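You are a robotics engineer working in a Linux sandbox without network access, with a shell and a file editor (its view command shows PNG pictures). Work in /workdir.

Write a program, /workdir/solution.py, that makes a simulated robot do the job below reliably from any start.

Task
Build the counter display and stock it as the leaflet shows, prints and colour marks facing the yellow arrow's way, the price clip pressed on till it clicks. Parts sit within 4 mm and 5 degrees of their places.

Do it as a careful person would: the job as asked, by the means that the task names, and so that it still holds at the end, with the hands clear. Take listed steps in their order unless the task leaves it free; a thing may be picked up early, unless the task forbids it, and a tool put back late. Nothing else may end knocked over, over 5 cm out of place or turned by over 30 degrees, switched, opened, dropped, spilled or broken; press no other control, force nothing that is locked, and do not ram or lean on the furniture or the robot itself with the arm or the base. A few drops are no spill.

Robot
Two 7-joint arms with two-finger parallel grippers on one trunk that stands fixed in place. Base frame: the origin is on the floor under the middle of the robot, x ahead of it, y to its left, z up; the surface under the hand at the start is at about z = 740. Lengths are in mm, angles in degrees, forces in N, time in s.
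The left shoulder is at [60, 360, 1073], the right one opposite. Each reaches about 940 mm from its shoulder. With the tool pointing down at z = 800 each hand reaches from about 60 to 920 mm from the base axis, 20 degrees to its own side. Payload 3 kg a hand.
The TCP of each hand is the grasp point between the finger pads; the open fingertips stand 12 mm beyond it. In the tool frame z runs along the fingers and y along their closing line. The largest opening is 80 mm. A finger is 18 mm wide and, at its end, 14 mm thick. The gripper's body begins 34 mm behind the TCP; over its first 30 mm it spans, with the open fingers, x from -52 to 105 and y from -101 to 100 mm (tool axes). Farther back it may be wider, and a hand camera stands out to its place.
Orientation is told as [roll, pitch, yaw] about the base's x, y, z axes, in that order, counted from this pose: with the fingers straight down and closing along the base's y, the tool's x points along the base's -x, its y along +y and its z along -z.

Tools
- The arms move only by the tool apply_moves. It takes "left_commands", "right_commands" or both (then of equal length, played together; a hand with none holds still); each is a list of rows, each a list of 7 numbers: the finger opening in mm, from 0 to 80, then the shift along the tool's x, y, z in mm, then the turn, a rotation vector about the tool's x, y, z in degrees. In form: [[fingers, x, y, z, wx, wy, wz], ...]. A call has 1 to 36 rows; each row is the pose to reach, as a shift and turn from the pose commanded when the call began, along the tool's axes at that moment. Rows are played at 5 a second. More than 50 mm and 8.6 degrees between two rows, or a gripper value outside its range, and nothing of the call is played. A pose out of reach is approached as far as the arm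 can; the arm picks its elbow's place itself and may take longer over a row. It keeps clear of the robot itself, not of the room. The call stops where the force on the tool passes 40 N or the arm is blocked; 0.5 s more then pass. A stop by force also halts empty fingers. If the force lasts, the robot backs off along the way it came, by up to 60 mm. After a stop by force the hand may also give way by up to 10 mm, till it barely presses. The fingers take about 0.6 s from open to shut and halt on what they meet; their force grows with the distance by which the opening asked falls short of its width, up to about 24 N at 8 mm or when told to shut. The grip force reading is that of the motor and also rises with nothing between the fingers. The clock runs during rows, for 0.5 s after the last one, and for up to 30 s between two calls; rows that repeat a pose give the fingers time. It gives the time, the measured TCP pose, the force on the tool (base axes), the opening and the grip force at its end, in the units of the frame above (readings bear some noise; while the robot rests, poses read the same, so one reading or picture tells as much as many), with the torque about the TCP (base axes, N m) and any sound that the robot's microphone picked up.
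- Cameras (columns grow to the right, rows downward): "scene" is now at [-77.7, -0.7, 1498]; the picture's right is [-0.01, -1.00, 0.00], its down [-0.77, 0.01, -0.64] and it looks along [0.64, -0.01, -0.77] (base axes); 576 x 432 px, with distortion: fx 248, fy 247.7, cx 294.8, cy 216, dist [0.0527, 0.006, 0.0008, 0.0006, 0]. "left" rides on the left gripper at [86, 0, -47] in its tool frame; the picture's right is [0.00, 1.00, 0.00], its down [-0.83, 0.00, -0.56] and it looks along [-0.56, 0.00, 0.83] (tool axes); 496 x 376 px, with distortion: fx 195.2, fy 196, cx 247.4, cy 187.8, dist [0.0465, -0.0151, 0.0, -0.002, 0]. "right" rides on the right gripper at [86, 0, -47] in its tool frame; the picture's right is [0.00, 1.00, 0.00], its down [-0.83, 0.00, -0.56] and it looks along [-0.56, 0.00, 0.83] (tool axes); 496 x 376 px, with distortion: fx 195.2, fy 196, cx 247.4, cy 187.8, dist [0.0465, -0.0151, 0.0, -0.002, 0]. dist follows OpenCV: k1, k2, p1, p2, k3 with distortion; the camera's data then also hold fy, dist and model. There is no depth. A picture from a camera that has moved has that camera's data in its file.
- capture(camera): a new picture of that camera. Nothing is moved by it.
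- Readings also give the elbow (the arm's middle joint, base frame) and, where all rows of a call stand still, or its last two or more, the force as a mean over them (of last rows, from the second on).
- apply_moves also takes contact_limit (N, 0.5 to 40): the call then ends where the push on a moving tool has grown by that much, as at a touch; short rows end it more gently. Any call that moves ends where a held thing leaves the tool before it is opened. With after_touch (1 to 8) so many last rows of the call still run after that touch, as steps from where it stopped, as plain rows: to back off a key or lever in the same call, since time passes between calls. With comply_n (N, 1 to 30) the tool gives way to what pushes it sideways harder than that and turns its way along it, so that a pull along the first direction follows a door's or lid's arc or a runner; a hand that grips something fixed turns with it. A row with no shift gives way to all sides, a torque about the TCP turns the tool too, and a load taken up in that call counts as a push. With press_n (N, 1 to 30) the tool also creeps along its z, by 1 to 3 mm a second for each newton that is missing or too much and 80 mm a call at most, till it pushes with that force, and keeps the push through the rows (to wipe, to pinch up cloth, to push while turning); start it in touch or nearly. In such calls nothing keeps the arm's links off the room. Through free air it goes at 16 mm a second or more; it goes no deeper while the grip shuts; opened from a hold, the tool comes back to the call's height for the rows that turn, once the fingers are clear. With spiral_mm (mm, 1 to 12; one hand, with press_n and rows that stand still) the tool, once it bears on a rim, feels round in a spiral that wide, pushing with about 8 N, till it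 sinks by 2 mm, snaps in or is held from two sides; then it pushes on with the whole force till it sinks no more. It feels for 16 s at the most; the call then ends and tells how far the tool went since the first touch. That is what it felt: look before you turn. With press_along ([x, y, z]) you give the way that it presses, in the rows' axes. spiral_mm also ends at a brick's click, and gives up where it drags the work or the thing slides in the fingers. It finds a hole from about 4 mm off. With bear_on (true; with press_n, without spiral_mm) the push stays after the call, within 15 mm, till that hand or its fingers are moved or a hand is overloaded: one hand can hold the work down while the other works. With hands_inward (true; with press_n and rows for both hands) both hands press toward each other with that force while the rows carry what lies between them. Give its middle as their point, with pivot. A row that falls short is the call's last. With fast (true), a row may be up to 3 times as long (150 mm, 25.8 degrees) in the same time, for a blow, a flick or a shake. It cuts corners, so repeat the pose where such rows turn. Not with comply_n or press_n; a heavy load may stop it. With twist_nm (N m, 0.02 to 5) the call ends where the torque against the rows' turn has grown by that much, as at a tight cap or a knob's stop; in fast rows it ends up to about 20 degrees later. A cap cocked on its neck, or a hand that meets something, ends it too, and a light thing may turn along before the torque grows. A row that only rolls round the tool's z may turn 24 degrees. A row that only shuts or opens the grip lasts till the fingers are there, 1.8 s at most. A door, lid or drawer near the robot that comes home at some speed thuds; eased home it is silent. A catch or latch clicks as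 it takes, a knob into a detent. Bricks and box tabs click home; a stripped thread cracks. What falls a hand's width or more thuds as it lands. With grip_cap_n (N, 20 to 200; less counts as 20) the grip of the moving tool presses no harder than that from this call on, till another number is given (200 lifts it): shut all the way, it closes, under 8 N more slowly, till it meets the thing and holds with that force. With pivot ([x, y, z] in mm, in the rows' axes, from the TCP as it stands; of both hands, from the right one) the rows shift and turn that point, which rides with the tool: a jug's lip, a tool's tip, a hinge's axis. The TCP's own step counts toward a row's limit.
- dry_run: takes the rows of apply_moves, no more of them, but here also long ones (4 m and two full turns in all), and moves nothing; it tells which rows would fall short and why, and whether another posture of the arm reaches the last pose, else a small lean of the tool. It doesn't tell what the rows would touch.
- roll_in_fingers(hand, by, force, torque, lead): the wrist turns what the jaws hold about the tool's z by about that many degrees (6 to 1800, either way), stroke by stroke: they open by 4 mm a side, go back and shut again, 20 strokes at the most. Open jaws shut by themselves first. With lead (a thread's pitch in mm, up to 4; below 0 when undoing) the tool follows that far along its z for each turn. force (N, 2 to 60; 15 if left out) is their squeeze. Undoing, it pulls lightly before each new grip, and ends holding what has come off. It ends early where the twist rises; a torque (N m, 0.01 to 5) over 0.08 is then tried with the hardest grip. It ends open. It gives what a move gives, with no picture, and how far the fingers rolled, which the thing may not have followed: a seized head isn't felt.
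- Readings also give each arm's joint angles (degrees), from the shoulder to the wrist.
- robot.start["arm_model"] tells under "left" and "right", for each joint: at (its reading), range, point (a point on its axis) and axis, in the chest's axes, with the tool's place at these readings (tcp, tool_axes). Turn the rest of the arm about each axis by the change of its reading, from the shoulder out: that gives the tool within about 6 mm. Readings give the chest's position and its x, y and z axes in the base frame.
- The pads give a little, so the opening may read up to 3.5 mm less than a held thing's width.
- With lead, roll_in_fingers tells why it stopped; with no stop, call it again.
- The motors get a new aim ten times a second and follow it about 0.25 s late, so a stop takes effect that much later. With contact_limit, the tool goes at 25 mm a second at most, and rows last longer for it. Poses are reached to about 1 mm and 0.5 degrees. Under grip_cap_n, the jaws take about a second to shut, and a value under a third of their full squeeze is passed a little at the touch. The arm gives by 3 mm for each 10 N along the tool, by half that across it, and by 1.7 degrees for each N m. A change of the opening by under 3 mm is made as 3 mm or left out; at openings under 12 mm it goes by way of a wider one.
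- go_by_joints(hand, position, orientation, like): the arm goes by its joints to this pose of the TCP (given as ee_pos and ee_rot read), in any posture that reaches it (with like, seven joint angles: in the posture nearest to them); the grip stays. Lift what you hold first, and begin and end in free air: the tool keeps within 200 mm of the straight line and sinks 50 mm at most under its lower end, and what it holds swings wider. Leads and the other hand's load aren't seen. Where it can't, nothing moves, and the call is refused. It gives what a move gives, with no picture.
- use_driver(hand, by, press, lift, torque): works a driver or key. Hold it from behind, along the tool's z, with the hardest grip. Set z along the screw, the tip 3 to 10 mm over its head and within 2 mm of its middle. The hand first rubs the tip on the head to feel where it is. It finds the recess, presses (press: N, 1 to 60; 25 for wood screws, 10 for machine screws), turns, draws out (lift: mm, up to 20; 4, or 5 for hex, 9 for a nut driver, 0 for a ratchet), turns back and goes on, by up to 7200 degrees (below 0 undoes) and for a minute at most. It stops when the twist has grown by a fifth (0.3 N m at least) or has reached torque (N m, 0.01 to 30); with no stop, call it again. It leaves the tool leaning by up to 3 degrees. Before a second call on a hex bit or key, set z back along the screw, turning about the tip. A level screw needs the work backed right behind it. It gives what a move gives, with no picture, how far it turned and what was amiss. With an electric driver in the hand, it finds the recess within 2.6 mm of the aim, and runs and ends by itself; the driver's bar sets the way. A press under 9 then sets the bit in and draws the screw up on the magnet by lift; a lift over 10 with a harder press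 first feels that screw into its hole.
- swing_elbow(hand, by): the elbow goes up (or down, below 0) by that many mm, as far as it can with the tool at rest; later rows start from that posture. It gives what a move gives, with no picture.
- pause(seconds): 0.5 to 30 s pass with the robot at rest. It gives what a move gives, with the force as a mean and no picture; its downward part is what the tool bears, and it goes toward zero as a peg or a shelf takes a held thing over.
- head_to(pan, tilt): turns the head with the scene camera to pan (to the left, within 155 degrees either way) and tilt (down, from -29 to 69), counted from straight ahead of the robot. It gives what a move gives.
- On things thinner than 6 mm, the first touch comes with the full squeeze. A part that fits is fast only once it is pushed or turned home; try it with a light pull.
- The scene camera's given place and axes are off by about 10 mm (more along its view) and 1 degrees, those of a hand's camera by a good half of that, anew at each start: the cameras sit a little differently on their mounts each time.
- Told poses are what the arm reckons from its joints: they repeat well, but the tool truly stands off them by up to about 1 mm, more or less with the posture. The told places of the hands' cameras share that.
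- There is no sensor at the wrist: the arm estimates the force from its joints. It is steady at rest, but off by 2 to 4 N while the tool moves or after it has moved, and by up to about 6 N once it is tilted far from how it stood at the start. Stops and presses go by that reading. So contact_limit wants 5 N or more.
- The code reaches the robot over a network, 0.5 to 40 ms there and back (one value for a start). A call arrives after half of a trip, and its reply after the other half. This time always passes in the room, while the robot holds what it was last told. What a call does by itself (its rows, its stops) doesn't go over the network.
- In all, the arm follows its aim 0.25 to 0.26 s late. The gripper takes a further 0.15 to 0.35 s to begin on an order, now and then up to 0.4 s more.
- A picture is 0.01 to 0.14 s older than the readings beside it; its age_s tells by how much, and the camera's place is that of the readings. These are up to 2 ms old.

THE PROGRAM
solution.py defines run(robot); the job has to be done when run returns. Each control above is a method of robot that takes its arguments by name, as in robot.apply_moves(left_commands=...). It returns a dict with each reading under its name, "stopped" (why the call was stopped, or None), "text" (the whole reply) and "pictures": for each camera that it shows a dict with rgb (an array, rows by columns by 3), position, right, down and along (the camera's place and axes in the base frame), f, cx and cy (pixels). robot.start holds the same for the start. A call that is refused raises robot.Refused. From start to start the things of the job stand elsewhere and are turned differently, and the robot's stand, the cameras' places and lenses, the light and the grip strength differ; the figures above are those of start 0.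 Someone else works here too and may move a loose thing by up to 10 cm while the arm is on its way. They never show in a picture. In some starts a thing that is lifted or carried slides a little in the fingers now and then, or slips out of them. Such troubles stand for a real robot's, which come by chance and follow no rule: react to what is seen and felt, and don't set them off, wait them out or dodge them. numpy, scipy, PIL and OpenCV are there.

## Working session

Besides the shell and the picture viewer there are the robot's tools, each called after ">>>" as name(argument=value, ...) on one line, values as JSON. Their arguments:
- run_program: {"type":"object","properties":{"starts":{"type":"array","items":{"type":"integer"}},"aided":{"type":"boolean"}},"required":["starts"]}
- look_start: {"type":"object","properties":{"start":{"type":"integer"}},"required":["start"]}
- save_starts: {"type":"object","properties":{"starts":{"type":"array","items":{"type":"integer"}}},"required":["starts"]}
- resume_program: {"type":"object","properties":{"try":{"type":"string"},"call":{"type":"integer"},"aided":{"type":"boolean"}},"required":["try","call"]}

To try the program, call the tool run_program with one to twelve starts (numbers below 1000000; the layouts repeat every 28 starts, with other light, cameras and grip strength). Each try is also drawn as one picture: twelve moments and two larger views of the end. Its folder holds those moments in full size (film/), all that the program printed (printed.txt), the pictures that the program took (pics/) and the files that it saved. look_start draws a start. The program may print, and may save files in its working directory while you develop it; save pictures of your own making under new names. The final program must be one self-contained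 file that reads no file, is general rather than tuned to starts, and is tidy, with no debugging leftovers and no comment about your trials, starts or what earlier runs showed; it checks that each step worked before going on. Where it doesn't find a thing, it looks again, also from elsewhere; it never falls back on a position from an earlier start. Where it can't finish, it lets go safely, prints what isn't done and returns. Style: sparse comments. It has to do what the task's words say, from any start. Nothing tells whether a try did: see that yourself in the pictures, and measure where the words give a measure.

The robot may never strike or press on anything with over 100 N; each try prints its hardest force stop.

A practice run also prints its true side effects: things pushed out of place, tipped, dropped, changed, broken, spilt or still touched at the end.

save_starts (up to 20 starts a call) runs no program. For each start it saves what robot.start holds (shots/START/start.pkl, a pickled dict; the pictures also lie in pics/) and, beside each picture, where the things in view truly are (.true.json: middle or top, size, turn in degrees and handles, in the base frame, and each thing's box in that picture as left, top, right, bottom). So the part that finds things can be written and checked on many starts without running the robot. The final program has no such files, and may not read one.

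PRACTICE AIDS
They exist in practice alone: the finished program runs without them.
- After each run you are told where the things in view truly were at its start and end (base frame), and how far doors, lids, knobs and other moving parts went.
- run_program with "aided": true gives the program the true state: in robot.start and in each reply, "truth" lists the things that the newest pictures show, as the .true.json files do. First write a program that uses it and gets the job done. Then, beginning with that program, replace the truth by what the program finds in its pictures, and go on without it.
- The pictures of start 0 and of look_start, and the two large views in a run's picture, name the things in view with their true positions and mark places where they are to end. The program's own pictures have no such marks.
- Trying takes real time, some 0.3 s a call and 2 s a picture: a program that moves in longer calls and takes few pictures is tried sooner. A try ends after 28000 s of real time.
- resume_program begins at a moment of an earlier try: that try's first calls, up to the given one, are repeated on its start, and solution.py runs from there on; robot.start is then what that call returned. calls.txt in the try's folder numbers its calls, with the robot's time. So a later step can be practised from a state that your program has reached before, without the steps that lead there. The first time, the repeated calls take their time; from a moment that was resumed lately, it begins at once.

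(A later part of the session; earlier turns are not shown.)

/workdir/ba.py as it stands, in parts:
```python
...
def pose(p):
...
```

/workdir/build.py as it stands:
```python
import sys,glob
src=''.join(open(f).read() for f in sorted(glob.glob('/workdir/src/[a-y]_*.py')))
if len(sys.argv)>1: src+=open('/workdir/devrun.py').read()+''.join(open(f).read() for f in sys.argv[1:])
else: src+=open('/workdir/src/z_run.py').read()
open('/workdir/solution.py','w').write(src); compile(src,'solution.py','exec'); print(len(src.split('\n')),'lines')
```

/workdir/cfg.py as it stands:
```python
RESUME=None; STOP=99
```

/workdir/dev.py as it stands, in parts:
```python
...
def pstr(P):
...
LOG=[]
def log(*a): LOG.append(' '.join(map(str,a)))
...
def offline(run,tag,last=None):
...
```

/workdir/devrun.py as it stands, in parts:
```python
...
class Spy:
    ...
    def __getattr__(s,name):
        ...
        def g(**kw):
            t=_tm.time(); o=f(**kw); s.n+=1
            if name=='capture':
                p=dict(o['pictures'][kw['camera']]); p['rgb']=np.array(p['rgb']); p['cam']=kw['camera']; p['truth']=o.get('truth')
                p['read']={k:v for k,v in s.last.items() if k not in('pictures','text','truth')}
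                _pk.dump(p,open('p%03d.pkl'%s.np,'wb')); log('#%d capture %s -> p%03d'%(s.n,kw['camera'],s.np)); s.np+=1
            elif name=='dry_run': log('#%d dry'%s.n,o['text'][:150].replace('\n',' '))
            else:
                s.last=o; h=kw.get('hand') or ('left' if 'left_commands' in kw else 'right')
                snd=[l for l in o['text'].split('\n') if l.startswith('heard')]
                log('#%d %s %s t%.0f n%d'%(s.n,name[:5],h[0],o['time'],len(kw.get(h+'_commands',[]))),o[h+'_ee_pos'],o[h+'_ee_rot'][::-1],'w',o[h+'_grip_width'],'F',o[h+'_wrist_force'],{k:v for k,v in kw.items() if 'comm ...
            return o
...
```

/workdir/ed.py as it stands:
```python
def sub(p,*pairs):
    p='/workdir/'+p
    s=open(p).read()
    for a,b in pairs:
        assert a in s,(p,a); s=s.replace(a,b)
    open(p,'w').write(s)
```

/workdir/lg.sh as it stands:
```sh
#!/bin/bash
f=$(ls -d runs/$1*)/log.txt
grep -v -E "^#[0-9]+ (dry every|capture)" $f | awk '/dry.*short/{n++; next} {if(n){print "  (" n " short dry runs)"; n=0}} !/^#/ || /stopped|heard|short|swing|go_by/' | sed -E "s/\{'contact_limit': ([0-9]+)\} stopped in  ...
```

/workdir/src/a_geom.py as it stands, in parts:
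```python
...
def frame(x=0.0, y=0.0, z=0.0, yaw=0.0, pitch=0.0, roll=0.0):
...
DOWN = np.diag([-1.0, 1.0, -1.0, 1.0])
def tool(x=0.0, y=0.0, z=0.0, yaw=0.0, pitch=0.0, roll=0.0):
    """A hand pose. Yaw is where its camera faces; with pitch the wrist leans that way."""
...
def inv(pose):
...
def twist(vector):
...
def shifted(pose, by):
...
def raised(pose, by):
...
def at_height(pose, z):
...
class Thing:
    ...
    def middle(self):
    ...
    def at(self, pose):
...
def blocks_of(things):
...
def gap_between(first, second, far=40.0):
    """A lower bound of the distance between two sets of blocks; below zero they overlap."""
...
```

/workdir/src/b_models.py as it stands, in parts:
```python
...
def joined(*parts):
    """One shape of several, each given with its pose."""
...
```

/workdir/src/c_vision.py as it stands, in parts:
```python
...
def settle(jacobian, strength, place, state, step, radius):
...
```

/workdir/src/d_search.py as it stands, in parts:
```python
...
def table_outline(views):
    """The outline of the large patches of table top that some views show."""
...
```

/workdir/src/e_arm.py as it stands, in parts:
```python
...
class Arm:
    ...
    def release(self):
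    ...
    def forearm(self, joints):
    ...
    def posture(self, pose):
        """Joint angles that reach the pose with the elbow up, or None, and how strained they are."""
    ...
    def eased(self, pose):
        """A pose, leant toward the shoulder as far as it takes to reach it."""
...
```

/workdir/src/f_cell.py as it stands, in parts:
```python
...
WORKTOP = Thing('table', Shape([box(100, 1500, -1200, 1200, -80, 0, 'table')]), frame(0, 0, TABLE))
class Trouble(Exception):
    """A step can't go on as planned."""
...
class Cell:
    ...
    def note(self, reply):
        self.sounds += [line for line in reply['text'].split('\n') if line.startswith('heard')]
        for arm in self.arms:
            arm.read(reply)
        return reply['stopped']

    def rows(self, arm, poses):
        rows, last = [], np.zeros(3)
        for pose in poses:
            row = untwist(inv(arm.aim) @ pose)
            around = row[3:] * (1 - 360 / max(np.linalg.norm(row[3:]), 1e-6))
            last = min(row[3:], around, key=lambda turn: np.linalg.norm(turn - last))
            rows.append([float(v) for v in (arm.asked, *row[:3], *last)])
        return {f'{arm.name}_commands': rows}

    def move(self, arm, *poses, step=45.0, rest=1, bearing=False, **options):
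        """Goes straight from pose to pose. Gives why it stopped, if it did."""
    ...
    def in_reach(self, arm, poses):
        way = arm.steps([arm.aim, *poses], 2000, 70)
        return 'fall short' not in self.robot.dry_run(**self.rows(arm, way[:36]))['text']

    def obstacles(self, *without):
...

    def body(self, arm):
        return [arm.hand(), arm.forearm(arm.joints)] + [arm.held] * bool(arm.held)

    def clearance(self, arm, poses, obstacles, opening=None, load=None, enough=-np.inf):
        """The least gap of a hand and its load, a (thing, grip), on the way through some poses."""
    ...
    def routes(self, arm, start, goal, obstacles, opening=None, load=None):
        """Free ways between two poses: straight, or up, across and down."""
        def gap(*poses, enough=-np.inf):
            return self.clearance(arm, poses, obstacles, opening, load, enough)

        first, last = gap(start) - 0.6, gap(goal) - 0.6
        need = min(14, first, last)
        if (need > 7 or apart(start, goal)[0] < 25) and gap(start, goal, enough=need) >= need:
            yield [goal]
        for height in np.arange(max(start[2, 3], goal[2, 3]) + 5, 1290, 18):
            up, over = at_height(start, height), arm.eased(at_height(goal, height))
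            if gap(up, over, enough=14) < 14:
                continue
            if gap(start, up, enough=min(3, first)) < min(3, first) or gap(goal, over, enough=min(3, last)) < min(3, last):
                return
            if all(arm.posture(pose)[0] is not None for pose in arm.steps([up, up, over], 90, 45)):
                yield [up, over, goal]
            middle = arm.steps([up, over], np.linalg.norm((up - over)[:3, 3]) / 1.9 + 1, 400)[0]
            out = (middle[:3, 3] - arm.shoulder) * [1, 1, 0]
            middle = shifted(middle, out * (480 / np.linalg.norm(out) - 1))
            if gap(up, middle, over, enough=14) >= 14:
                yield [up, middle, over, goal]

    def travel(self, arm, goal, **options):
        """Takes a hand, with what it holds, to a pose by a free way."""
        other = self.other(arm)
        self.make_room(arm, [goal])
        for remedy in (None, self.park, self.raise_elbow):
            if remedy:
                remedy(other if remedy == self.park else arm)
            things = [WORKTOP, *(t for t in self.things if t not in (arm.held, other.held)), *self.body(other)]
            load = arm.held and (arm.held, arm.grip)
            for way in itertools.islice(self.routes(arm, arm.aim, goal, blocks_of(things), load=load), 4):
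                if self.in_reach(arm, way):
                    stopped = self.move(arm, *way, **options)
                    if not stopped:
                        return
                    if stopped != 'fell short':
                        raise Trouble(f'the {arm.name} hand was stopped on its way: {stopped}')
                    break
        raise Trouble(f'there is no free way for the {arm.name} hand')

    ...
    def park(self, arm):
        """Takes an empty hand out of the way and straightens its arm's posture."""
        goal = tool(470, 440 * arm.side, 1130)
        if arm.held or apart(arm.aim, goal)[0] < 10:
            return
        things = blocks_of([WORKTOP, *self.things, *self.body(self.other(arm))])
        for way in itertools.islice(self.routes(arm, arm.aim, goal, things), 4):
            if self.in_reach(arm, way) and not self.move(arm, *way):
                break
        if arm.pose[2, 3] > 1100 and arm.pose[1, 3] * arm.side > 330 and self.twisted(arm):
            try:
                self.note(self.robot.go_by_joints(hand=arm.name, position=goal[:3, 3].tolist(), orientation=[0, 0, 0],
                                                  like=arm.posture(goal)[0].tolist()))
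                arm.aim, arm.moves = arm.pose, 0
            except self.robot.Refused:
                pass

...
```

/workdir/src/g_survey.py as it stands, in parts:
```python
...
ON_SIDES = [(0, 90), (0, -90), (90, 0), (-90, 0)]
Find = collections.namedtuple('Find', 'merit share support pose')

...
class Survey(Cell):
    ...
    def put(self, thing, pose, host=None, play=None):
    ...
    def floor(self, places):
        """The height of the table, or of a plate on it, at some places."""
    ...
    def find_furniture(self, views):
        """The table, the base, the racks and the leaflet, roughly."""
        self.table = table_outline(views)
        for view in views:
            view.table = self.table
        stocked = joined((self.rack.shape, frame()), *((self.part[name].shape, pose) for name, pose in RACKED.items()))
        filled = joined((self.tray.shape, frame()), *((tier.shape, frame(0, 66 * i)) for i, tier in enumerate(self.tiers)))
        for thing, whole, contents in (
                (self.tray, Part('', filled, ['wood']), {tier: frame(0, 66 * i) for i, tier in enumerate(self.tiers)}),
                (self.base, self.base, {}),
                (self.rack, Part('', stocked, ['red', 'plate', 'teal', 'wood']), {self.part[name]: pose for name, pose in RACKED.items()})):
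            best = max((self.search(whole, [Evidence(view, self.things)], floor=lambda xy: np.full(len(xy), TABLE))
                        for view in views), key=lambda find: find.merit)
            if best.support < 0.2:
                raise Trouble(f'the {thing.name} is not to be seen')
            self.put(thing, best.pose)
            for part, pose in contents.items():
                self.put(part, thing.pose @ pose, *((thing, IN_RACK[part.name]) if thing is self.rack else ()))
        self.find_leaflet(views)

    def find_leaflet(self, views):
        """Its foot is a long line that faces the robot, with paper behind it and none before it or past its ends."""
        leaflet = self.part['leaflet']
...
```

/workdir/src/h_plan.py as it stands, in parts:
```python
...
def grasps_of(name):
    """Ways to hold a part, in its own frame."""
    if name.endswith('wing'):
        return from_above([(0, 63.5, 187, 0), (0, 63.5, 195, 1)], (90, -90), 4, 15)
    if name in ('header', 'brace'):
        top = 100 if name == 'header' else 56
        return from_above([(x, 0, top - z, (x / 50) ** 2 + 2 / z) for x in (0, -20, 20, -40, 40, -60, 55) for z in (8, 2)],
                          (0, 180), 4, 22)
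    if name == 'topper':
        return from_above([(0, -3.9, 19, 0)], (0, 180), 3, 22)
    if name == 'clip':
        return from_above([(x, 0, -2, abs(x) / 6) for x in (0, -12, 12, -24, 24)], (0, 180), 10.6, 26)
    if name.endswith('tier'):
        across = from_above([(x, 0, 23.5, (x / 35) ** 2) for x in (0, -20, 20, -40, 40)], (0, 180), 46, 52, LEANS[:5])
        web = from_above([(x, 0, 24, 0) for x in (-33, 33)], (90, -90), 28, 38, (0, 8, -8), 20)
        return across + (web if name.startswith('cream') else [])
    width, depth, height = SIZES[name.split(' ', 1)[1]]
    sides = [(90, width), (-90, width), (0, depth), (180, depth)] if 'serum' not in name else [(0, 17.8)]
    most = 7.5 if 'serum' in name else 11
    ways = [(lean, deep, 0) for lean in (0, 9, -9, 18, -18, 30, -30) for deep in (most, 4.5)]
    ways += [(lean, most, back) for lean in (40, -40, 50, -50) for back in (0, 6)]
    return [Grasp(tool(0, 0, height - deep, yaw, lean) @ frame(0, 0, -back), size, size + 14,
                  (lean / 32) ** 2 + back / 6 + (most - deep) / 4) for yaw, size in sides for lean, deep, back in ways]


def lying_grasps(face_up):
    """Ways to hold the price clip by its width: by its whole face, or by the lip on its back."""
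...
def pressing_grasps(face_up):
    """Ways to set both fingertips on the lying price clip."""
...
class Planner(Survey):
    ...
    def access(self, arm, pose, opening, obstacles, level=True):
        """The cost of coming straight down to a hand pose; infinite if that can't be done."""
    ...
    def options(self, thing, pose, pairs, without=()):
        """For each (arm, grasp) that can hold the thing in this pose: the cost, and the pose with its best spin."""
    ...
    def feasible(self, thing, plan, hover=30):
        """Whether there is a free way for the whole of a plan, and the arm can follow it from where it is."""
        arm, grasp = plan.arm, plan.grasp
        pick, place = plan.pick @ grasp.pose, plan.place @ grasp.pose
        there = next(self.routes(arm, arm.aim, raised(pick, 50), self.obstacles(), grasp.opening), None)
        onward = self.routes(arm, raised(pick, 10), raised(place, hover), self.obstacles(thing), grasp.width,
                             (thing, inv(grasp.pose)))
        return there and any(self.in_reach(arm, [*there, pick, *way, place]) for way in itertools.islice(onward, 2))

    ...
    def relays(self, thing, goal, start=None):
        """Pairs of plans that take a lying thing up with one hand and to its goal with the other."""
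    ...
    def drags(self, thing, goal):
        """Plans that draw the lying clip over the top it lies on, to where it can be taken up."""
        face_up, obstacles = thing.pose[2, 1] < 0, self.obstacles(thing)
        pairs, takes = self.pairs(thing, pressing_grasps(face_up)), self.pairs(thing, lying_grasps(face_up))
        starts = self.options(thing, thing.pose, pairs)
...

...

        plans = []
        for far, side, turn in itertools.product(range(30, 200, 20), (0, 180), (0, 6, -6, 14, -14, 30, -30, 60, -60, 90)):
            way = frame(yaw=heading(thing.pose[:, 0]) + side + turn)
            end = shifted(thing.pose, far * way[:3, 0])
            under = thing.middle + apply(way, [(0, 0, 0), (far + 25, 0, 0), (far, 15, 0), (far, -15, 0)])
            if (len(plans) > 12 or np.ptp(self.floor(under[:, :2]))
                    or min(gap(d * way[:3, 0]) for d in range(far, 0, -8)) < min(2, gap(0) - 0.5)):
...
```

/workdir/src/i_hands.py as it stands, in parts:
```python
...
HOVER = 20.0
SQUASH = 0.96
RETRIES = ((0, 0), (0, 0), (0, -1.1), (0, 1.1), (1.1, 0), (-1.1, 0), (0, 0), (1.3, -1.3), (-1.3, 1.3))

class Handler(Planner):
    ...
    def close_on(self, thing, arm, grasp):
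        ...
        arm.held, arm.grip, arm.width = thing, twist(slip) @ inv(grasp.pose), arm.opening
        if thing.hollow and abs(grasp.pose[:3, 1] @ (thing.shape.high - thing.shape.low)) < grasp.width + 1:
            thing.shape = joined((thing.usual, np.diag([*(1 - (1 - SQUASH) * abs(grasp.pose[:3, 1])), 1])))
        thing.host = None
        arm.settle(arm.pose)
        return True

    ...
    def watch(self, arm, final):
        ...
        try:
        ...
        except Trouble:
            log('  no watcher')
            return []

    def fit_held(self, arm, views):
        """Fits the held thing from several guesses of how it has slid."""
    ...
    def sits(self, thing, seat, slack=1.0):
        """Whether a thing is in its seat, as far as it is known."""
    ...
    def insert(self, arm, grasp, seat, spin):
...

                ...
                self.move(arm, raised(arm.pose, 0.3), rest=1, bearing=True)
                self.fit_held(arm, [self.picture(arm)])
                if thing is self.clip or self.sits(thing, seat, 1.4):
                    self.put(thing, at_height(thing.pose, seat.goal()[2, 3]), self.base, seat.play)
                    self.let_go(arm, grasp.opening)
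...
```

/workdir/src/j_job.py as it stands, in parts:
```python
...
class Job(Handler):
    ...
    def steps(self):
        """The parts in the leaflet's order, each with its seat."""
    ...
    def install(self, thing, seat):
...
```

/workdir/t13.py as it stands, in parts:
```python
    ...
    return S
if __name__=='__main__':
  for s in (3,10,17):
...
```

```bash
cd /workdir && python - <<'E'
from ed import sub
sub('src/i_hands.py',("SQUASH = 0.96\n",""),
("""        if thing.hollow and abs(grasp.pose[:3, 1] @ (thing.shape.high - thing.shape.low)) < grasp.width + 1:
            thing.shape = joined((thing.usual, np.diag([*(1 - (1 - SQUASH) * abs(grasp.pose[:3, 1])), 1])))
""","""        if thing.hollow and abs(grasp.pose[:3, 1] @ (thing.shape.high - thing.shape.low)) < grasp.width + 1:
            squash = np.clip(1 - (arm.opening + 0.6) / grasp.width, 0, 0.05)
            thing.shape = joined((thing.usual, np.diag([*(1 - squash * abs(grasp.pose[:3, 1])), 1])))
"""),
("""                self.fit_held(arm, [self.picture(arm)])
                if thing is self.clip or self.sits(thing, seat, 1.4):
""","""                if thing is not self.clip:
                    self.sight(arm, hosts, [self.picture(a) for a in watchers])
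                if thing is self.clip or self.sits(thing, seat, 1.4):
"""))
sub('src/f_cell.py',("goal = tool(470, 440 * arm.side, 1130)","goal = tool(430, 570 * arm.side, 1140)"),
("    def body(self, arm):","""    def around(self, arm, *without):
        \"\"\"All that an arm has to keep clear of.\"\"\"
        other = self.other(arm)
        things = [t for t in self.things if t not in (arm.held, other.held, *without)]
        return blocks_of([WORKTOP, *things, *self.body(other)])

    def body(self, arm):"""),
("""            things = [WORKTOP, *(t for t in self.things if t not in (arm.held, other.held)), *self.body(other)]
""",""),("goal, blocks_of(things), load=load), 4)","goal, self.around(arm), load=load), 4)"),
("""        things = blocks_of([WORKTOP, *self.things, *self.body(self.other(arm))])
        for way in itertools.islice(self.routes(arm, arm.aim, goal, things), 4):""","""        for way in itertools.islice(self.routes(arm, arm.aim, goal, self.around(arm)), 4):"""))
sub('src/h_plan.py',("raised(pick, 50), self.obstacles(), grasp.opening), None)","raised(pick, 50), self.around(arm), grasp.opening), None)"),
("raised(place, hover), self.obstacles(thing), grasp.width,","raised(place, hover), self.around(arm, thing), grasp.width,"))
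sub('src/g_survey.py',
("Find = collections","OVERVIEWS = [[(455, 230, 0, 14), (455, -230, 0, 14), (480, 90, 70, -4)],\n             [(480, -90, -70, -4), (600, 330, 0, 14), (600, -330, 0, 14)],\n             [(380, 120, 30, -4), (380, -120, -30, -4), (650, 150, 100, 0)]]\nFind = collections"),
("""        self.table = table_outline(views)
""","""        self.things, self.table = [], table_outline(views)
"""),
("""            if best.support < 0.2:
                raise Trouble(f'the {thing.name} is not to be seen')
""","""            if best.support < 0.28 or best.merit < 900:
                return False
"""),("        self.find_leaflet(views)\n\n","        self.find_leaflet(views)\n        return True\n\n"),
("""        for arm in self.arms:
            self.travel(arm, tool(455, 230 * arm.side, 1120, 0, 14))
            views.append(self.picture(arm))
        self.overviews = views[:]
        self.find_furniture(views)
""","""        for places in OVERVIEWS:
            for x, y, yaw, pitch in places:
                arm = self.left if y > 0 else self.right
                self.travel(arm, tool(x, y, 1120, yaw, pitch))
                views.append(self.picture(arm))
            if self.find_furniture(views):
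                break
        else:
            raise Trouble('the base, the rack or the tray is not to be seen')
        self.overviews = views[:]
"""))
E
cat > kin.py <<'E'
# kinematic dry simulation of the whole job from a saved state
from dev import *
import sys,traceback
class KRobot:
    class Refused(Exception): pass
    def way(s,kw):
        h='left' if 'left_commands' in kw else 'right'; a=getattr(s.J,h)
        return a,[a.aim@twist(r[1:]) for r in kw[h+'_commands']],kw[h+'_commands'][-1][0]
    def dry_run(s,**kw):
        a,P,_=s.way(kw); ob=blocks_of(s.J.body(s.J.other(a)))
        for p in a.steps([a.aim,*P],80,40):
            j,st=a.posture(p)
            if j is None or gap_between(blocks_of([a.forearm(j)]),ob)<-10: log('#dry short'); return {'text':'fall short'}
        return {'text':''}
    def apply_moves(s,**kw):
        a,P,o=s.way(kw); s.n+=1; j=a.posture(P[-1])[0]
        if j is None: log('  NOTE unreachable',a.name,pstr(P[-1]@DOWN))
        else: a.joints=j
        a.settle(P[-1]); a.opening=o if o else (a.width if a.held else s.J.expect); return {'stopped':None}
    def swing_elbow(s,**k): return {'stopped':None}
    def go_by_joints(s,**k): return {'stopped':None}
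class KJob(Job):
    def note(s,r): return r['stopped']
    def picture(s,a): return None
    def recheck(s,*a): pass
    def sight(s,*a): return 0
    def examine(s,t): t.sure=True
    def in_place(s,*a): return True
    def twisted(s,a): return False
    def press_home(s,a): return True
    def close_on(s,t,a,g): s.expect=g.width-.5; return Job.close_on(s,t,a,g)
    def lower(s,a,pose,slow,limit):
        d={5:7 if slow[0][1]==12 else 3.5,6:4,8:2 if len(slow)==2 else 0}[limit]; s.move(a,raised(pose,d)); return d
    def inspect(s): pass
def _fit(views,things,*a,**k): return {t:(1,100) for t in things}
class _V:
    told=np.eye(4)
def kin(run,tag=0,start=None,edit=None):
    import dev; dev.fit=_fit
    J=offline(run,tag); J.__class__=KJob; KJob.picture=lambda s,a:_V(); R=KRobot(); R.J=J; R.n=0; J.robot=R; LOG.clear(); t0=time.time(); out=[]
    for a in J.arms: a.settle(a.aim); a.joints=a.posture(a.aim)[0] if a.posture(a.aim)[0] is not None else a.joints
    if edit: edit(J)
    for i,(t,seat) in enumerate(J.steps()):
        if i<(tag if start is None else start): continue
        k=len(LOG); err=''
        try: J.install(t,seat)
        except Exception as e:
            err='!!%s:%s(%s)'%(t.name,e,'<'.join(f.name for f in traceback.extract_tb(e.__traceback__)[:0:-1]))
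            for a in J.arms:
                if a.held: a.release()
            J.put(t,seat.goal(),J.base,seat.play)
        L=LOG[k:]; pl=[l.split(' (')[0].split()[1:] for l in L if l.startswith('  plan')]
        out.append('+'.join(('H' if p[0]=='header' and t.name!='header' else '')+p[-2][0]+'%.0f'%float(p[-1]) for p in pl)+('?w' if any('no watcher' in l for l in L) else '')+('?u' if any('unreach' in l for l in L) else '')+err)
    print(run,' '.join(out),'%.0fs'%(time.time()-t0),flush=True); return J
if __name__=='__main__':
    for r in sys.argv[1:]: kin(r)
E
export OMP_NUM_THREADS=1; python kin.py 025_start4 025_start9 025_start1 > /tmp/a0 2>&1 & OMP_NUM_THREADS=1 python kin.py 024_start5 025_start17 024_start0 > /tmp/a1 2>&1; wait; cat /tmp/a0 /tmp/a1
```

```text
025_start4 !!clip:there is no way to take the clip(fetch<install) l1 l0 Hl5+l4 r2 r1 r22+r1 r1 r0 r1 r2 r1 r1 l3 l2 l3 l1 l1 48s
025_start9 Hr7+l2 l4 l1 l4 r2 r1 r22+r1 l3 l1 l2 l2 l2 l2 l3 l2 !!yellow lip balm:there is no way to take the yellow lip balm(fetch<install) l3 r3 41s
025_start1 l4 l2 l1 Hl6+l4 r2 r0 r22+r1 r2 l2 l2 l3 r2 r3 l4 l3 l4 l2 l2 48s
024_start5 Hl2+l1 l1 l1 Hl4+l4 r4+r4+r4+r4+r4+r4+r4+r4+r4!!lip balm tier:the lip balm tier does not get to its place(install) r1+r1+r1+r1+r1+r1+r1+r1+r1!!serum tier:the serum tier does not get to its place(install) r22+r1+r1+r1+r1+r1+r1+r1+r1!!cream tier:the cream tier does not get to its place(install) r2+r2+r2+r2+r2+r2+r2+r2+r2!!pink cream:the pink cream does not get to its place(install) l2 r0 r1 r0 r0 r2 r2 !!yellow lip balm:there is no way to take the yellow lip balm(fetch<install) l1 r2 218s
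025_start17 l6+l3 l1 l0 Hl6+l4 r2 r0 r22+r1 r2 r1 r1 r2 r1 r1 l3 l2 r2 l1 l2 48s
024_start0 r9+r5 l1 l0 Hl6+l4 r2 r0 r22+r1 r2 r1 r1 r2 r1 r0 l3 l2 r2 l2 l2 55s
```

```bash
cd /workdir && cat > t18.py <<'E'
from dev import *
J=offline('025_start4',0); c=J.clip; goal=J.base.pose@frame(0,-108.6,39); ob=J.obstacles(c); R=inv(J.rack.pose)
print(pstr(R@c.pose),c.sure,pstr(J.rack.pose)); fu=c.pose[2,1]<0
pairs=J.pairs(c,pressing_grasps(fu)); st=J.options(c,c.pose,pairs); print(len(st))
for n in sorted(st,key=lambda n:st[n][0]+pairs[n][1].cost)[:6]:
    a,g=pairs[n]; e=shifted(c.pose,J.rack.pose[:3,:3]@[100,0,0])
    print(a.name,round(st[n][0],1),pstr(R@c.pose@g.pose@DOWN),round(J.clearance(a,[c.pose@g.pose,e@g.pose],ob,24),1),J.access(a,e@g.pose,24,ob))
takes=J.pairs(c,lying_grasps(fu))
for far in (70,90,110,130):
    e=shifted(c.pose,J.rack.pose[:3,:3]@[far,0,0]); print(far,len(J.options(c,e,takes)),len(J.relays(c,goal,e)),J.floor(np.array([c.at(e).middle[:2],c.at(e).middle[:2]+25*J.rack.pose[:2,0]])))
for r in('025_start9','024_start5'):
    J=offline(r,0); t=J.part['yellow lip balm']; print(pstr(t.pose),t.middle,len(J.options(t,t.pose,J.pairs(t))),[ (x.name,x.middle.astype(int).tolist()) for x in J.things if np.linalg.norm(x.middle-t.middle)<130])
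E
python t18.py; python - <<'E'
from kin import *
def ed(J):
    for i,(t,s) in enumerate(J.steps()):
        if i<4: J.put(t,s.goal(),J.base,s.play)
    J.steps=lambda st=list(J.steps()):st[:5]
kin('024_start5',0,4,ed); print(LOG[:8])
E
```

```text
(53.1 -65.6 5.4 | yaw 7.69 p 0.00 r 90.00) True (498.0 370.5 749.0 | yaw 0.88 p 0.00 r 0.00)
8
left 1.7 (37.5 -68.4 23.4 | yaw 91.69 p 5.00 r 0.00) 2.1 0.7399004669145236
left 1.3 (22.1 -70.4 23.4 | yaw 87.69 p 5.00 r 0.00) 3.0 1.1344845598719782
left 3.2 (51.6 -52.2 24.3 | yaw 94.69 p -12.00 r 0.00) -2.2 1.8027684383347757
left 3.1 (51.9 -52.1 24.3 | yaw 91.69 p -12.00 r 0.00) -2.3 1.7911941567721748
left 3.8 (52.0 -54.6 25.2 | yaw 91.69 p -22.00 r 0.00) -0.5 2.017242701518319
right 4.1 (52.0 -54.6 25.2 | yaw 91.69 p -22.00 r 0.00) -0.5 inf
70 10 16 [749. 740.]
90 14 17 [749. 740.]
110 16 17 [740. 740.]
130 20 17 [740. 740.]
(297.5 -426.9 751.0 | yaw 0.00 p -90.00 r 92.72) [ 299.26 -462.92  751.  ] 0 [('pink cream', [325, -358, 791]), ('yellow lip balm', [299, -462, 751])]
(558.2 -479.0 751.1 | yaw 1.10 p 0.00 r 90.00) [ 558.88 -514.96  751.04] 0 [('pink cream', [483, -482, 782]), ('yellow lip balm', [558, -514, 751])]
024_start5 r2 2s
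['  plan lip balm tier right 1.5 (0.0 0.0 23.5 | yaw 180.00 p 0.00 r 0.00) of 10', '  lowered lip balm tier left 0.0', '  sits lip balm tier [0.  0.  0.3 0.  0.  0. ]']
```

```bash
cd /workdir && python - <<'E'
from ed import sub
sub('src/f_cell.py',("up, over = at_height(start, height), arm.eased(at_height(goal, height))","up, over = (arm.eased(at_height(end, height)) for end in (start, goal))"))
sub('src/h_plan.py',("itertools.product(range(30, 200, 20), (0, 180)","itertools.product(range(30, 200, 10), (0, 180)"),("(far + 25, 0, 0)","(far + 20, 0, 0)"),("len(plans) > 12 or","len(plans) > 20 or"),
("for back in (0, 6)]","for back in (0, 5, 9)]"))
E
cat > kk.sh <<'E'
#!/bin/bash
cd /workdir; export OMP_NUM_THREADS=1; printf '%s\n' "$@" | xargs -P2 -n1 python kin.py 2>&1 | sed 's/there is no way to take the/NOWAY/g' | cut -c1-400
E
chmod +x kk.sh; ./kk.sh 025_start4 025_start9 024_start5
```

```text
025_start9 Hr7+l2 l4 l1 l4 r2 r1 r22+r1 l3 l1 l2 l2 l2 l2 l3 l2 r7+r2 l3 r3 47s
025_start4 l7+l4 l1 l0 Hl5+l4 r2 r1 r22+r1 r1 r0 r1 r2 r1 r1 l3 l2 l3 l1 l1 57s
024_start5 Hl2+l1 l1 l1 Hl4+l4 r2 r0 r22+r1 r0 r0 r0 r1 r0 r0 r2 r2 r6+r1 l1 r2 58s
```

```bash
cd /workdir && python build.py cfg.py devstate.py x3.py
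```

```text
2277 lines
```

>>> run_program(starts=[6,23,2,7,10,14])

```text
start 6: the program ran to its end; ended at 947 s after 623 calls; force stops 0; side effects: none; picture: runs/026_start6/film.png
truly, at the start (base frame, mm): display base middle [553.0, 61.0, 758.0], turned -8.0 degrees; stepped wing middle [592.0, 404.0, 849.0], turned -89.0 degrees; stepped wing middle [593.0, 369.0, 849.0], turned -89.0 degrees; back brace middle [593.0, 299.0, 777.0], turned 1.0 degrees; header card middle [592.0, 334.0, 799.0], turned 1.0 degrees; round topper middle [513.0, 243.0, 785.0], turned 1.0 degrees; lip balm tier middle [653.0, -242.0, 762.0], turned -86.0 degrees; lip balm carton middle [460.0, -257.0, 785.0], turned -86.0 degrees; lip balm carton middle [451.0, -146.0, 785.0], turned -86.0 degrees; lip balm carton middle [443.0, -427.0, 776.0], turned -131.0 degrees; serum tier middle [735.0, -323.0, 762.0], turned 102.0 degrees; serum bottle middle [464.0, -313.0, 788.0], turned -86.0 degrees; serum bottle middle [520.0, -286.0, 788.0], turned -86.0 degrees; serum bottle middle [455.0, -201.0, 788.0], turned -86.0 degrees; cream tier middle [587.0, -247.0, 762.0], turned -86.0 degrees; cream carton middle [581.0, -461.0, 758.0], turned 77.0 degrees
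truly, at the end (base frame, mm): display base middle [553.0, 60.0, 758.0], turned -8.0 degrees; stepped wing middle [665.0, 57.0, 844.0], turned -8.0 degrees; stepped wing middle [444.0, 87.0, 844.0], turned -8.0 degrees; back brace middle [565.0, 154.0, 812.0], turned -8.0 degrees; header card middle [563.0, 134.0, 942.0], turned -8.0 degrees; round topper middle [513.0, 242.0, 785.0], turned 1.0 degrees; lip balm tier middle [545.0, 5.0, 793.0], turned -8.0 degrees; lip balm carton middle [479.0, 14.0, 822.0], turned -8.0 degrees; lip balm carton middle [545.0, 6.0, 822.0], turned -8.0 degrees; lip balm carton middle [610.0, -3.0, 822.0], turned -8.0 degrees; serum tier middle [552.0, 53.0, 829.0], turned -7.0 degrees; serum bottle middle [487.0, 60.0, 861.0], turned -175.0 degrees; serum bottle middle [552.0, 53.0, 861.0], turned -149.0 degrees; serum bottle middle [617.0, 44.0, 861.0], turned -126.0 degrees; cream tier middle [558.0, 101.0, 865.0], turned -7.0 degrees; cream carton middle [493.0, 108.0, 900.0], turned -7.0 degrees
solution.py:1473: UserWarning: Gimbal lock detected. Setting third angle to zero since it is not possible to uniquely determine all angles.
  self.find(thing, evidence, guesses=[hole.pose])
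solution.py:1502: UserWarning: Gimbal lock detected. Setting third angle to zero since it is not possible to uniquely determine all angles.
  if not self.find(thing, evidence, (thing.middle, 130), [thing.pose]):

start 23: the program ran to its end; ended at 81 s after 64 calls; force stops 0; side effects: none; picture: runs/026_start23/film.png
truly, at the start (base frame, mm): display base middle [435.0, 102.0, 758.0], turned -169.0 degrees; stepped wing middle [368.0, 463.0, 849.0], turned -87.0 degrees; stepped wing middle [370.0, 430.0, 849.0], turned -87.0 degrees; back brace middle [373.0, 359.0, 777.0], turned 3.0 degrees; header card middle [371.0, 394.0, 799.0], turned 3.0 degrees; round topper middle [296.0, 300.0, 785.0], turned 3.0 degrees; lip balm tier middle [462.0, -205.0, 762.0], turned -92.0 degrees; lip balm carton middle [268.0, -198.0, 785.0], turned -92.0 degrees; lip balm carton middle [272.0, -86.0, 785.0], turned -92.0 degrees; lip balm carton middle [416.0, -389.0, 776.0], turned -132.0 degrees; serum tier middle [528.0, -207.0, 762.0], turned -92.0 degrees; serum bottle middle [267.0, -254.0, 788.0], turned -92.0 degrees; serum bottle middle [323.0, -294.0, 788.0], turned 16.0 degrees; serum bottle middle [270.0, -142.0, 788.0], turned -92.0 degrees; cream tier middle [396.0, -203.0, 762.0], turned -92.0 degrees; cream carton middle [280.0, -386.0, 782.0], turned -64.0 degrees
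truly, at the end (base frame, mm): display base middle [435.0, 102.0, 758.0], turned -169.0 degrees; stepped wing middle [368.0, 463.0, 849.0], turned -87.0 degrees; stepped wing middle [370.0, 430.0, 849.0], turned -87.0 degrees; back brace middle [373.0, 359.0, 777.0], turned 3.0 degrees; header card middle [371.0, 394.0, 799.0], turned 3.0 degrees; round topper middle [296.0, 300.0, 785.0], turned 3.0 degrees; lip balm tier middle [462.0, -205.0, 762.0], turned -92.0 degrees; lip balm carton middle [268.0, -198.0, 785.0], turned -92.0 degrees; lip balm carton middle [272.0, -86.0, 785.0], turned -92.0 degrees; lip balm carton middle [416.0, -389.0, 776.0], turned -132.0 degrees; serum tier middle [528.0, -207.0, 762.0], turned -92.0 degrees; serum bottle middle [267.0, -254.0, 788.0], turned -92.0 degrees; serum bottle middle [323.0, -294.0, 788.0], turned 16.0 degrees; serum bottle middle [270.0, -142.0, 788.0], turned -92.0 degrees; cream tier middle [396.0, -203.0, 762.0], turned -92.0 degrees; cream carton middle [280.0, -386.0, 782.0], turned -64.0 degrees

start 2: the program ran to its end; ended at 1073 s after 681 calls; force stops 0; side effects: none; picture: runs/026_start2/film.png
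truly, at the start (base frame, mm): display base middle [452.0, 150.0, 758.0], turned -91.0 degrees; stepped wing middle [465.0, 507.0, 849.0], turned -101.0 degrees; stepped wing middle [459.0, 474.0, 849.0], turned -101.0 degrees; back brace middle [445.0, 405.0, 777.0], turned -11.0 degrees; header card middle [452.0, 439.0, 799.0], turned -11.0 degrees; round topper middle [356.0, 366.0, 785.0], turned -11.0 degrees; lip balm tier middle [503.0, -145.0, 762.0], turned -89.0 degrees; lip balm carton middle [309.0, -149.0, 785.0], turned -89.0 degrees; lip balm carton middle [307.0, -37.0, 785.0], turned -89.0 degrees; lip balm carton middle [311.0, -261.0, 785.0], turned -89.0 degrees; serum tier middle [569.0, -144.0, 762.0], turned -89.0 degrees; serum bottle middle [310.0, -205.0, 788.0], turned -89.0 degrees; serum bottle middle [368.0, -181.0, 788.0], turned -89.0 degrees; serum bottle middle [308.0, -93.0, 788.0], turned -89.0 degrees; cream tier middle [437.0, -146.0, 762.0], turned -89.0 degrees; cream carton middle [379.0, -337.0, 782.0], turned 161.0 degrees
truly, at the end (base frame, mm): display base middle [452.0, 149.0, 758.0], turned -91.0 degrees; stepped wing middle [460.0, 38.0, 844.0], turned -91.0 degrees; stepped wing middle [468.0, 260.0, 844.0], turned -92.0 degrees; back brace middle [547.0, 147.0, 812.0], turned -92.0 degrees; header card middle [526.0, 147.0, 942.0], turned -92.0 degrees; round topper middle [524.0, 72.0, 990.0], turned -92.0 degrees; lip balm tier middle [394.0, 151.0, 793.0], turned -92.0 degrees; lip balm carton middle [396.0, 217.0, 822.0], turned -92.0 degrees; lip balm carton middle [394.0, 152.0, 822.0], turned -92.0 degrees; lip balm carton middle [391.0, 85.0, 822.0], turned -92.0 degrees; serum tier middle [444.0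, 149.0, 829.0], turned -92.0 degrees; serum bottle middle [447.0, 215.0, 861.0], turned 135.0 degrees; serum bottle middle [445.0, 149.0, 861.0], turned 117.0 degrees; serum bottle middle [443.0, 83.0, 861.0], turned 178.0 degrees; cream tier middle [493.0, 148.0, 865.0], turned -92.0 degrees; cream carton middle [496.0, 213.0, 900.0], turned -92.0 degrees

start 7: the program ran to its end; ended at 82 s after 64 calls; force stops 0; side effects: none; picture: runs/026_start7/film.png
truly, at the start (base frame, mm): display base middle [351.0, 92.0, 758.0], turned -83.0 degrees; stepped wing middle [395.0, 478.0, 849.0], turned -92.0 degrees; stepped wing middle [394.0, 443.0, 849.0], turned -92.0 degrees; back brace middle [391.0, 373.0, 777.0], turned -2.0 degrees; header card middle [392.0, 408.0, 799.0], turned -2.0 degrees; round topper middle [309.0, 321.0, 785.0], turned -2.0 degrees; lip balm tier middle [453.0, -203.0, 762.0], turned -89.0 degrees; lip balm carton middle [259.0, -204.0, 785.0], turned -89.0 degrees; lip balm carton middle [258.0, -92.0, 785.0], turned -89.0 degrees; lip balm carton middle [288.0, -384.0, 776.0], turned -46.0 degrees; serum tier middle [519.0, -202.0, 762.0], turned -89.0 degrees; serum bottle middle [259.0, -260.0, 788.0], turned -89.0 degrees; serum bottle middle [317.0, -237.0, 788.0], turned -89.0 degrees; serum bottle middle [258.0, -148.0, 788.0], turned -89.0 degrees; cream tier middle [387.0, -203.0, 762.0], turned -89.0 degrees; cream carton middle [387.0, -389.0, 782.0], turned -130.0 degrees
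truly, at the end (base frame, mm): display base middle [351.0, 92.0, 758.0], turned -83.0 degrees; stepped wing middle [395.0, 478.0, 849.0], turned -92.0 degrees; stepped wing middle [394.0, 443.0, 849.0], turned -92.0 degrees; back brace middle [391.0, 373.0, 777.0], turned -2.0 degrees; header card middle [392.0, 408.0, 799.0], turned -2.0 degrees; round topper middle [309.0, 321.0, 785.0], turned -2.0 degrees; lip balm tier middle [453.0, -203.0, 762.0], turned -89.0 degrees; lip balm carton middle [259.0, -204.0, 785.0], turned -89.0 degrees; lip balm carton middle [258.0, -92.0, 785.0], turned -89.0 degrees; lip balm carton middle [288.0, -384.0, 776.0], turned -46.0 degrees; serum tier middle [519.0, -202.0, 762.0], turned -89.0 degrees; serum bottle middle [259.0, -260.0, 788.0], turned -89.0 degrees; serum bottle middle [317.0, -237.0, 788.0], turned -89.0 degrees; serum bottle middle [258.0, -148.0, 788.0], turned -89.0 degrees; cream tier middle [387.0, -203.0, 762.0], turned -89.0 degrees; cream carton middle [387.0, -389.0, 782.0], turned -130.0 degrees

start 10: the program ran to its end; ended at 236 s after 132 calls; force stops 0; side effects: none; picture: runs/026_start10/film.png
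truly, at the start (base frame, mm): display base middle [400.0, 140.0, 758.0], turned -90.0 degrees; stepped wing middle [354.0, 520.0, 849.0], turned -80.0 degrees; stepped wing middle [360.0, 484.0, 849.0], turned -80.0 degrees; back brace middle [372.0, 415.0, 777.0], turned 10.0 degrees; header card middle [366.0, 450.0, 799.0], turned 10.0 degrees; round topper middle [302.0, 347.0, 785.0], turned 10.0 degrees; lip balm tier middle [469.0, -149.0, 762.0], turned -90.0 degrees; lip balm carton middle [275.0, -149.0, 785.0], turned -90.0 degrees; lip balm carton middle [275.0, -37.0, 785.0], turned -90.0 degrees; lip balm carton middle [234.0, -314.0, 776.0], turned -45.0 degrees; serum tier middle [535.0, -149.0, 762.0], turned -90.0 degrees; serum bottle middle [275.0, -205.0, 788.0], turned -90.0 degrees; serum bottle middle [333.0, -182.0, 788.0], turned -90.0 degrees; serum bottle middle [275.0, -93.0, 788.0], turned -90.0 degrees; cream tier middle [397.0, -122.0, 762.0], turned 94.0 degrees; cream carton middle [381.0, -334.0, 782.0], turned 160.0 degrees
truly, at the end (base frame, mm): display base middle [400.0, 140.0, 758.0], turned -90.0 degrees; stepped wing middle [354.0, 520.0, 849.0], turned -80.0 degrees; stepped wing middle [360.0, 484.0, 849.0], turned -80.0 degrees; back brace middle [372.0, 415.0, 777.0], turned 10.0 degrees; header card middle [366.0, 450.0, 799.0], turned 10.0 degrees; round topper middle [302.0, 347.0, 785.0], turned 10.0 degrees; lip balm tier middle [469.0, -149.0, 762.0], turned -90.0 degrees; lip balm carton middle [275.0, -149.0, 785.0], turned -90.0 degrees; lip balm carton middle [275.0, -37.0, 785.0], turned -90.0 degrees; lip balm carton middle [234.0, -314.0, 776.0], turned -45.0 degrees; serum tier middle [535.0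, -149.0, 762.0], turned -90.0 degrees; serum bottle middle [275.0, -205.0, 788.0], turned -90.0 degrees; serum bottle middle [333.0, -182.0, 788.0], turned -90.0 degrees; serum bottle middle [275.0, -93.0, 788.0], turned -90.0 degrees; cream tier middle [397.0, -122.0, 762.0], turned 94.0 degrees; cream carton middle [381.0, -334.0, 782.0], turned 160.0 degrees
solution.py:2116: UserWarning: Gimbal lock detected. Setting third angle to zero since it is not possible to uniquely determine all angles.
  plan = thing is self.clip and thing.pose[2, 2] < 0.7 and self.choose(thing, self.drags(thing, goal))

start 14: the program ran to its end; ended at 383 s after 272 calls; force stops 0; side effects: none; picture: runs/026_start14/film.png
truly, at the start (base frame, mm): display base middle [387.0, 79.0, 758.0], turned -180.0 degrees; stepped wing middle [455.0, 466.0, 849.0], turned -93.0 degrees; stepped wing middle [452.0, 431.0, 849.0], turned -93.0 degrees; back brace middle [448.0, 361.0, 777.0], turned -3.0 degrees; header card middle [450.0, 396.0, 799.0], turned -3.0 degrees; round topper middle [364.0, 311.0, 785.0], turned -3.0 degrees; lip balm tier middle [512.0, -210.0, 762.0], turned -90.0 degrees; lip balm carton middle [318.0, -210.0, 785.0], turned -90.0 degrees; lip balm carton middle [318.0, -98.0, 785.0], turned -90.0 degrees; lip balm carton middle [432.0, -380.0, 776.0], turned 111.0 degrees; serum tier middle [578.0, -210.0, 762.0], turned -90.0 degrees; serum bottle middle [318.0, -266.0, 788.0], turned -90.0 degrees; serum bottle middle [376.0, -243.0, 788.0], turned -90.0 degrees; serum bottle middle [321.0, -409.0, 754.0], turned -180.0 degrees; cream tier middle [446.0, -210.0, 762.0], turned -90.0 degrees; cream carton middle [376.0, -309.0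, 791.0], turned -90.0 degrees
truly, at the end (base frame, mm): display base middle [388.0, 78.0, 758.0], turned 180.0 degrees; stepped wing middle [277.0, 66.0, 844.0], turned 180.0 degrees; stepped wing middle [499.0, 67.0, 844.0], turned 180.0 degrees; back brace middle [388.0, -17.0, 812.0], turned -180.0 degrees; header card middle [348.0, 406.0, 799.0], turned -4.0 degrees; round topper middle [365.0, 311.0, 785.0], turned -3.0 degrees; lip balm tier middle [388.0, 135.0, 793.0], turned -180.0 degrees; lip balm carton middle [318.0, -210.0, 785.0], turned -90.0 degrees; lip balm carton middle [318.0, -98.0, 785.0], turned -90.0 degrees; lip balm carton middle [432.0, -380.0, 776.0], turned 111.0 degrees; serum tier middle [578.0, -210.0, 762.0], turned -90.0 degrees; serum bottle middle [318.0, -266.0, 788.0], turned -90.0 degrees; serum bottle middle [376.0, -243.0, 788.0], turned -90.0 degrees; serum bottle middle [321.0, -409.0, 754.0], turned -180.0 degrees; cream tier middle [446.0, -210.0, 762.0], turned -90.0 degrees; cream carton middle [376.0, -309.0, 791.0], turned -90.0 degrees
```

```bash
cd /workdir && python an.py 026 | cut -c1-330; for s in 23 7 14 6; do echo "--$s"; tail -5 runs/026_start$s/log.txt | cut -c1-250; done; ./lg.sh 026_start10 | awk '/step 0/,0' | tail -32
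```

```text
##### 026_start10
  0 clip @50 | FAIL Trouble('there is no way to take the clip') fetch:2158 < install:2178 < run:2271 t208
##### 026_start14
  2 far wing @133 | left 29.1; left 30.6; left 30.7; left 29.0; left 30.4
  5 serum tier @272 | FAIL Trouble('there is no way to take the serum tier') fetch:2158 < install:2178 < run:2271 t383
##### 026_start2
  4 lip balm tier @226 | slid 0 1 3 -1 0 -0 0.79
  6 cream tier @292 | set down cream tier left -0.1
  7 pink cream @341 | sits 3 0 0 1 1 0; sits 3 0 0 0 2 0
  15 yellow lip balm @584 | sits 0 3 0 2 0 0
  50 inspect @668 | DONE t1073; sits 0 3 2 0 0 0; NOTE inspect []
##### 026_start23
  0 clip @48 | FAIL Trouble('there is no way to take the clip') fetch:2158 < install:2178 < run:2271 t61
##### 026_start6
  1 near wing @92 | rechk -1 -1 0 -0 0 0 0.27
  2 far wing @120 | left 32.2
  6 cream tier @264 | set down cream tier left -0.4
  13 pink lip balm @480 | slid -3 0 3 0 6 0 0.70; left 18.0; slid 2 -0 -1 -0 -4 0 0.55; slid -2 0 1 0 5 0 0.68; left 18.0; left 17.2
  17 topper @623 | FAIL Trouble('there is no way to take the topper') fetch:2158 < install:2178 < run:2271 t947
##### 026_start7
  0 clip @48 | FAIL Trouble('there is no way to take the clip') fetch:2158 < install:2178 < run:2271 t62
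--23
#61 dry right hand would fall short: row 5, 6, 7 (row 5: the arm would meet the other arm; short by 89.0 mm and 0.0 degrees; no clear posture reaches the last
#62 dry right hand would fall short: row 5, 6, 7 (row 5: the arm would meet the other arm; short by 93.0 mm and 0.0 degrees; no clear posture reaches the last
#63 dry right hand would fall short: row 5, 6, 7 (row 5: the arm would meet the other arm; short by 70.0 mm and 0.0 degrees; no clear posture reaches the last
#64 dry right hand would fall short: row 5, 6, 7 (row 5: the arm would meet the other arm; short by 72.0 mm and 0.0 degrees; no clear posture reaches the last
FAIL Trouble('there is no way to take the clip') fetch:2158 < install:2178 < run:2271
--7
#61 dry right hand would fall short: row 5, 6, 7 (row 5: the arm would meet the other arm; short by 97.0 mm and 0.0 degrees; no clear posture reaches the last
#62 dry right hand would fall short: row 5, 6, 7 (row 5: the arm would meet the other arm; short by 98.0 mm and 0.0 degrees; no clear posture reaches the last
#63 dry right hand would fall short: row 2, 3, 4, 5, 6, 7 (row 2: the arm would meet the other arm; short by 89.0 mm and 14.0 degrees; no clear posture reache
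#64 dry right hand would fall short: row 2, 3, 4, 5, 6, 7 (row 2: the arm would meet the other arm; short by 89.0 mm and 14.0 degrees; no clear posture reache
FAIL Trouble('there is no way to take the clip') fetch:2158 < install:2178 < run:2271
--14
#272 capture right -> p055
  placed lip balm tier 0.75/497
  sits lip balm tier [0.4 0.1 0.5 0.4 0.4 0. ]
== step 5 serum tier call 272
FAIL Trouble('there is no way to take the serum tier') fetch:2158 < install:2178 < run:2271
--6
#623 capture left -> p136
  placed header 0.73/516
  sits header [0.7 0.2 0.7 0.7 0.3 0. ]
== step 17 topper call 623
FAIL Trouble('there is no way to take the topper') fetch:2158 < install:2178 < run:2271
== step 0 clip call 50
 plan clip right 9.3 (0.0 17.3 -7.2 | 0.0 90.0 -90.0) of 21
 recheck clip 0.88 [-0.4 0. 1.6 0. -0.1 -0. ]
 search clip [(2602, 0.88), (1476, 0.68), (272, 0.21), (117, 0.15)]
#57 apply r t104 n15 [292.1, 278.0, 763.1] [94.9, -0.1, 0.1] w 23.7 F [-0.4, 0.1, 0.5] cl5 STOP row 12
 search clip [(801, 0.85), (789, 0.85), (692, 0.79), (682, 0.79)]
 found clip 801 0.63 0.85 (259.3 268.4 745.4 | 4.8 0.0 90.0)
 turns clip [501, 492]
 search clip [(1723, 0.83), (1722, 0.83), (1359, 0.76), (1357, 0.76)]
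 found clip 1723 0.60 0.83 (259.9 268.3 745.4 | 5.0 0.0 90.0)
 turns clip [989, 940]
 (2 short dry runs)
 plan clip right 8.8 (0.0 17.3 -7.2 | 0.0 90.0 -90.0) of 21
 recheck clip 0.80 [-0.9 0. 1.4 0. -0.2 0. ]
 search clip [(2695, 0.8), (1862, 0.65), (550, 0.35), (261, 0.21)]
#81 apply r t165 n15 [258.5, 273.8, 763.0] [95.0, 0.0, 0.1] w 23.7 F [-0.4, 0.1, 0.4] cl5 STOP row 9
 search clip [(950, 0.82), (946, 0.82), (824, 0.85), (818, 0.85)]
 found clip 951 0.52 0.82 (230.5 286.4 745.4 | -175.1 0.0 90.0)
 turns clip [434, 417]
 search clip [(1729, 0.83), (1728, 0.83), (1506, 0.75), (1504, 0.75)]
 found clip 1730 0.53 0.83 (232.9 263.2 745.4 | 4.9 0.0 90.0)
 turns clip [876, 837]
 search clip [(2338, 0.78), (2338, 0.78), (1094, 0.51), (1094, 0.51)]
 found clip 2338 0.42 0.78 (232.7 263.0 745.4 | 5.0 0.0 90.0)
 turns clip [1170, 776]
#100 go_by l t208 n0 [430.6, 569.8, 1139.2] [0.0, 0.3, 0.0] w 79.9 F [-0.7, 0.4, -0.2] {'hand': 'left'} 
 (32 short dry runs)
FAIL Trouble('there is no way to take the clip') fetch:2158 < install:2178 < run:2271
```

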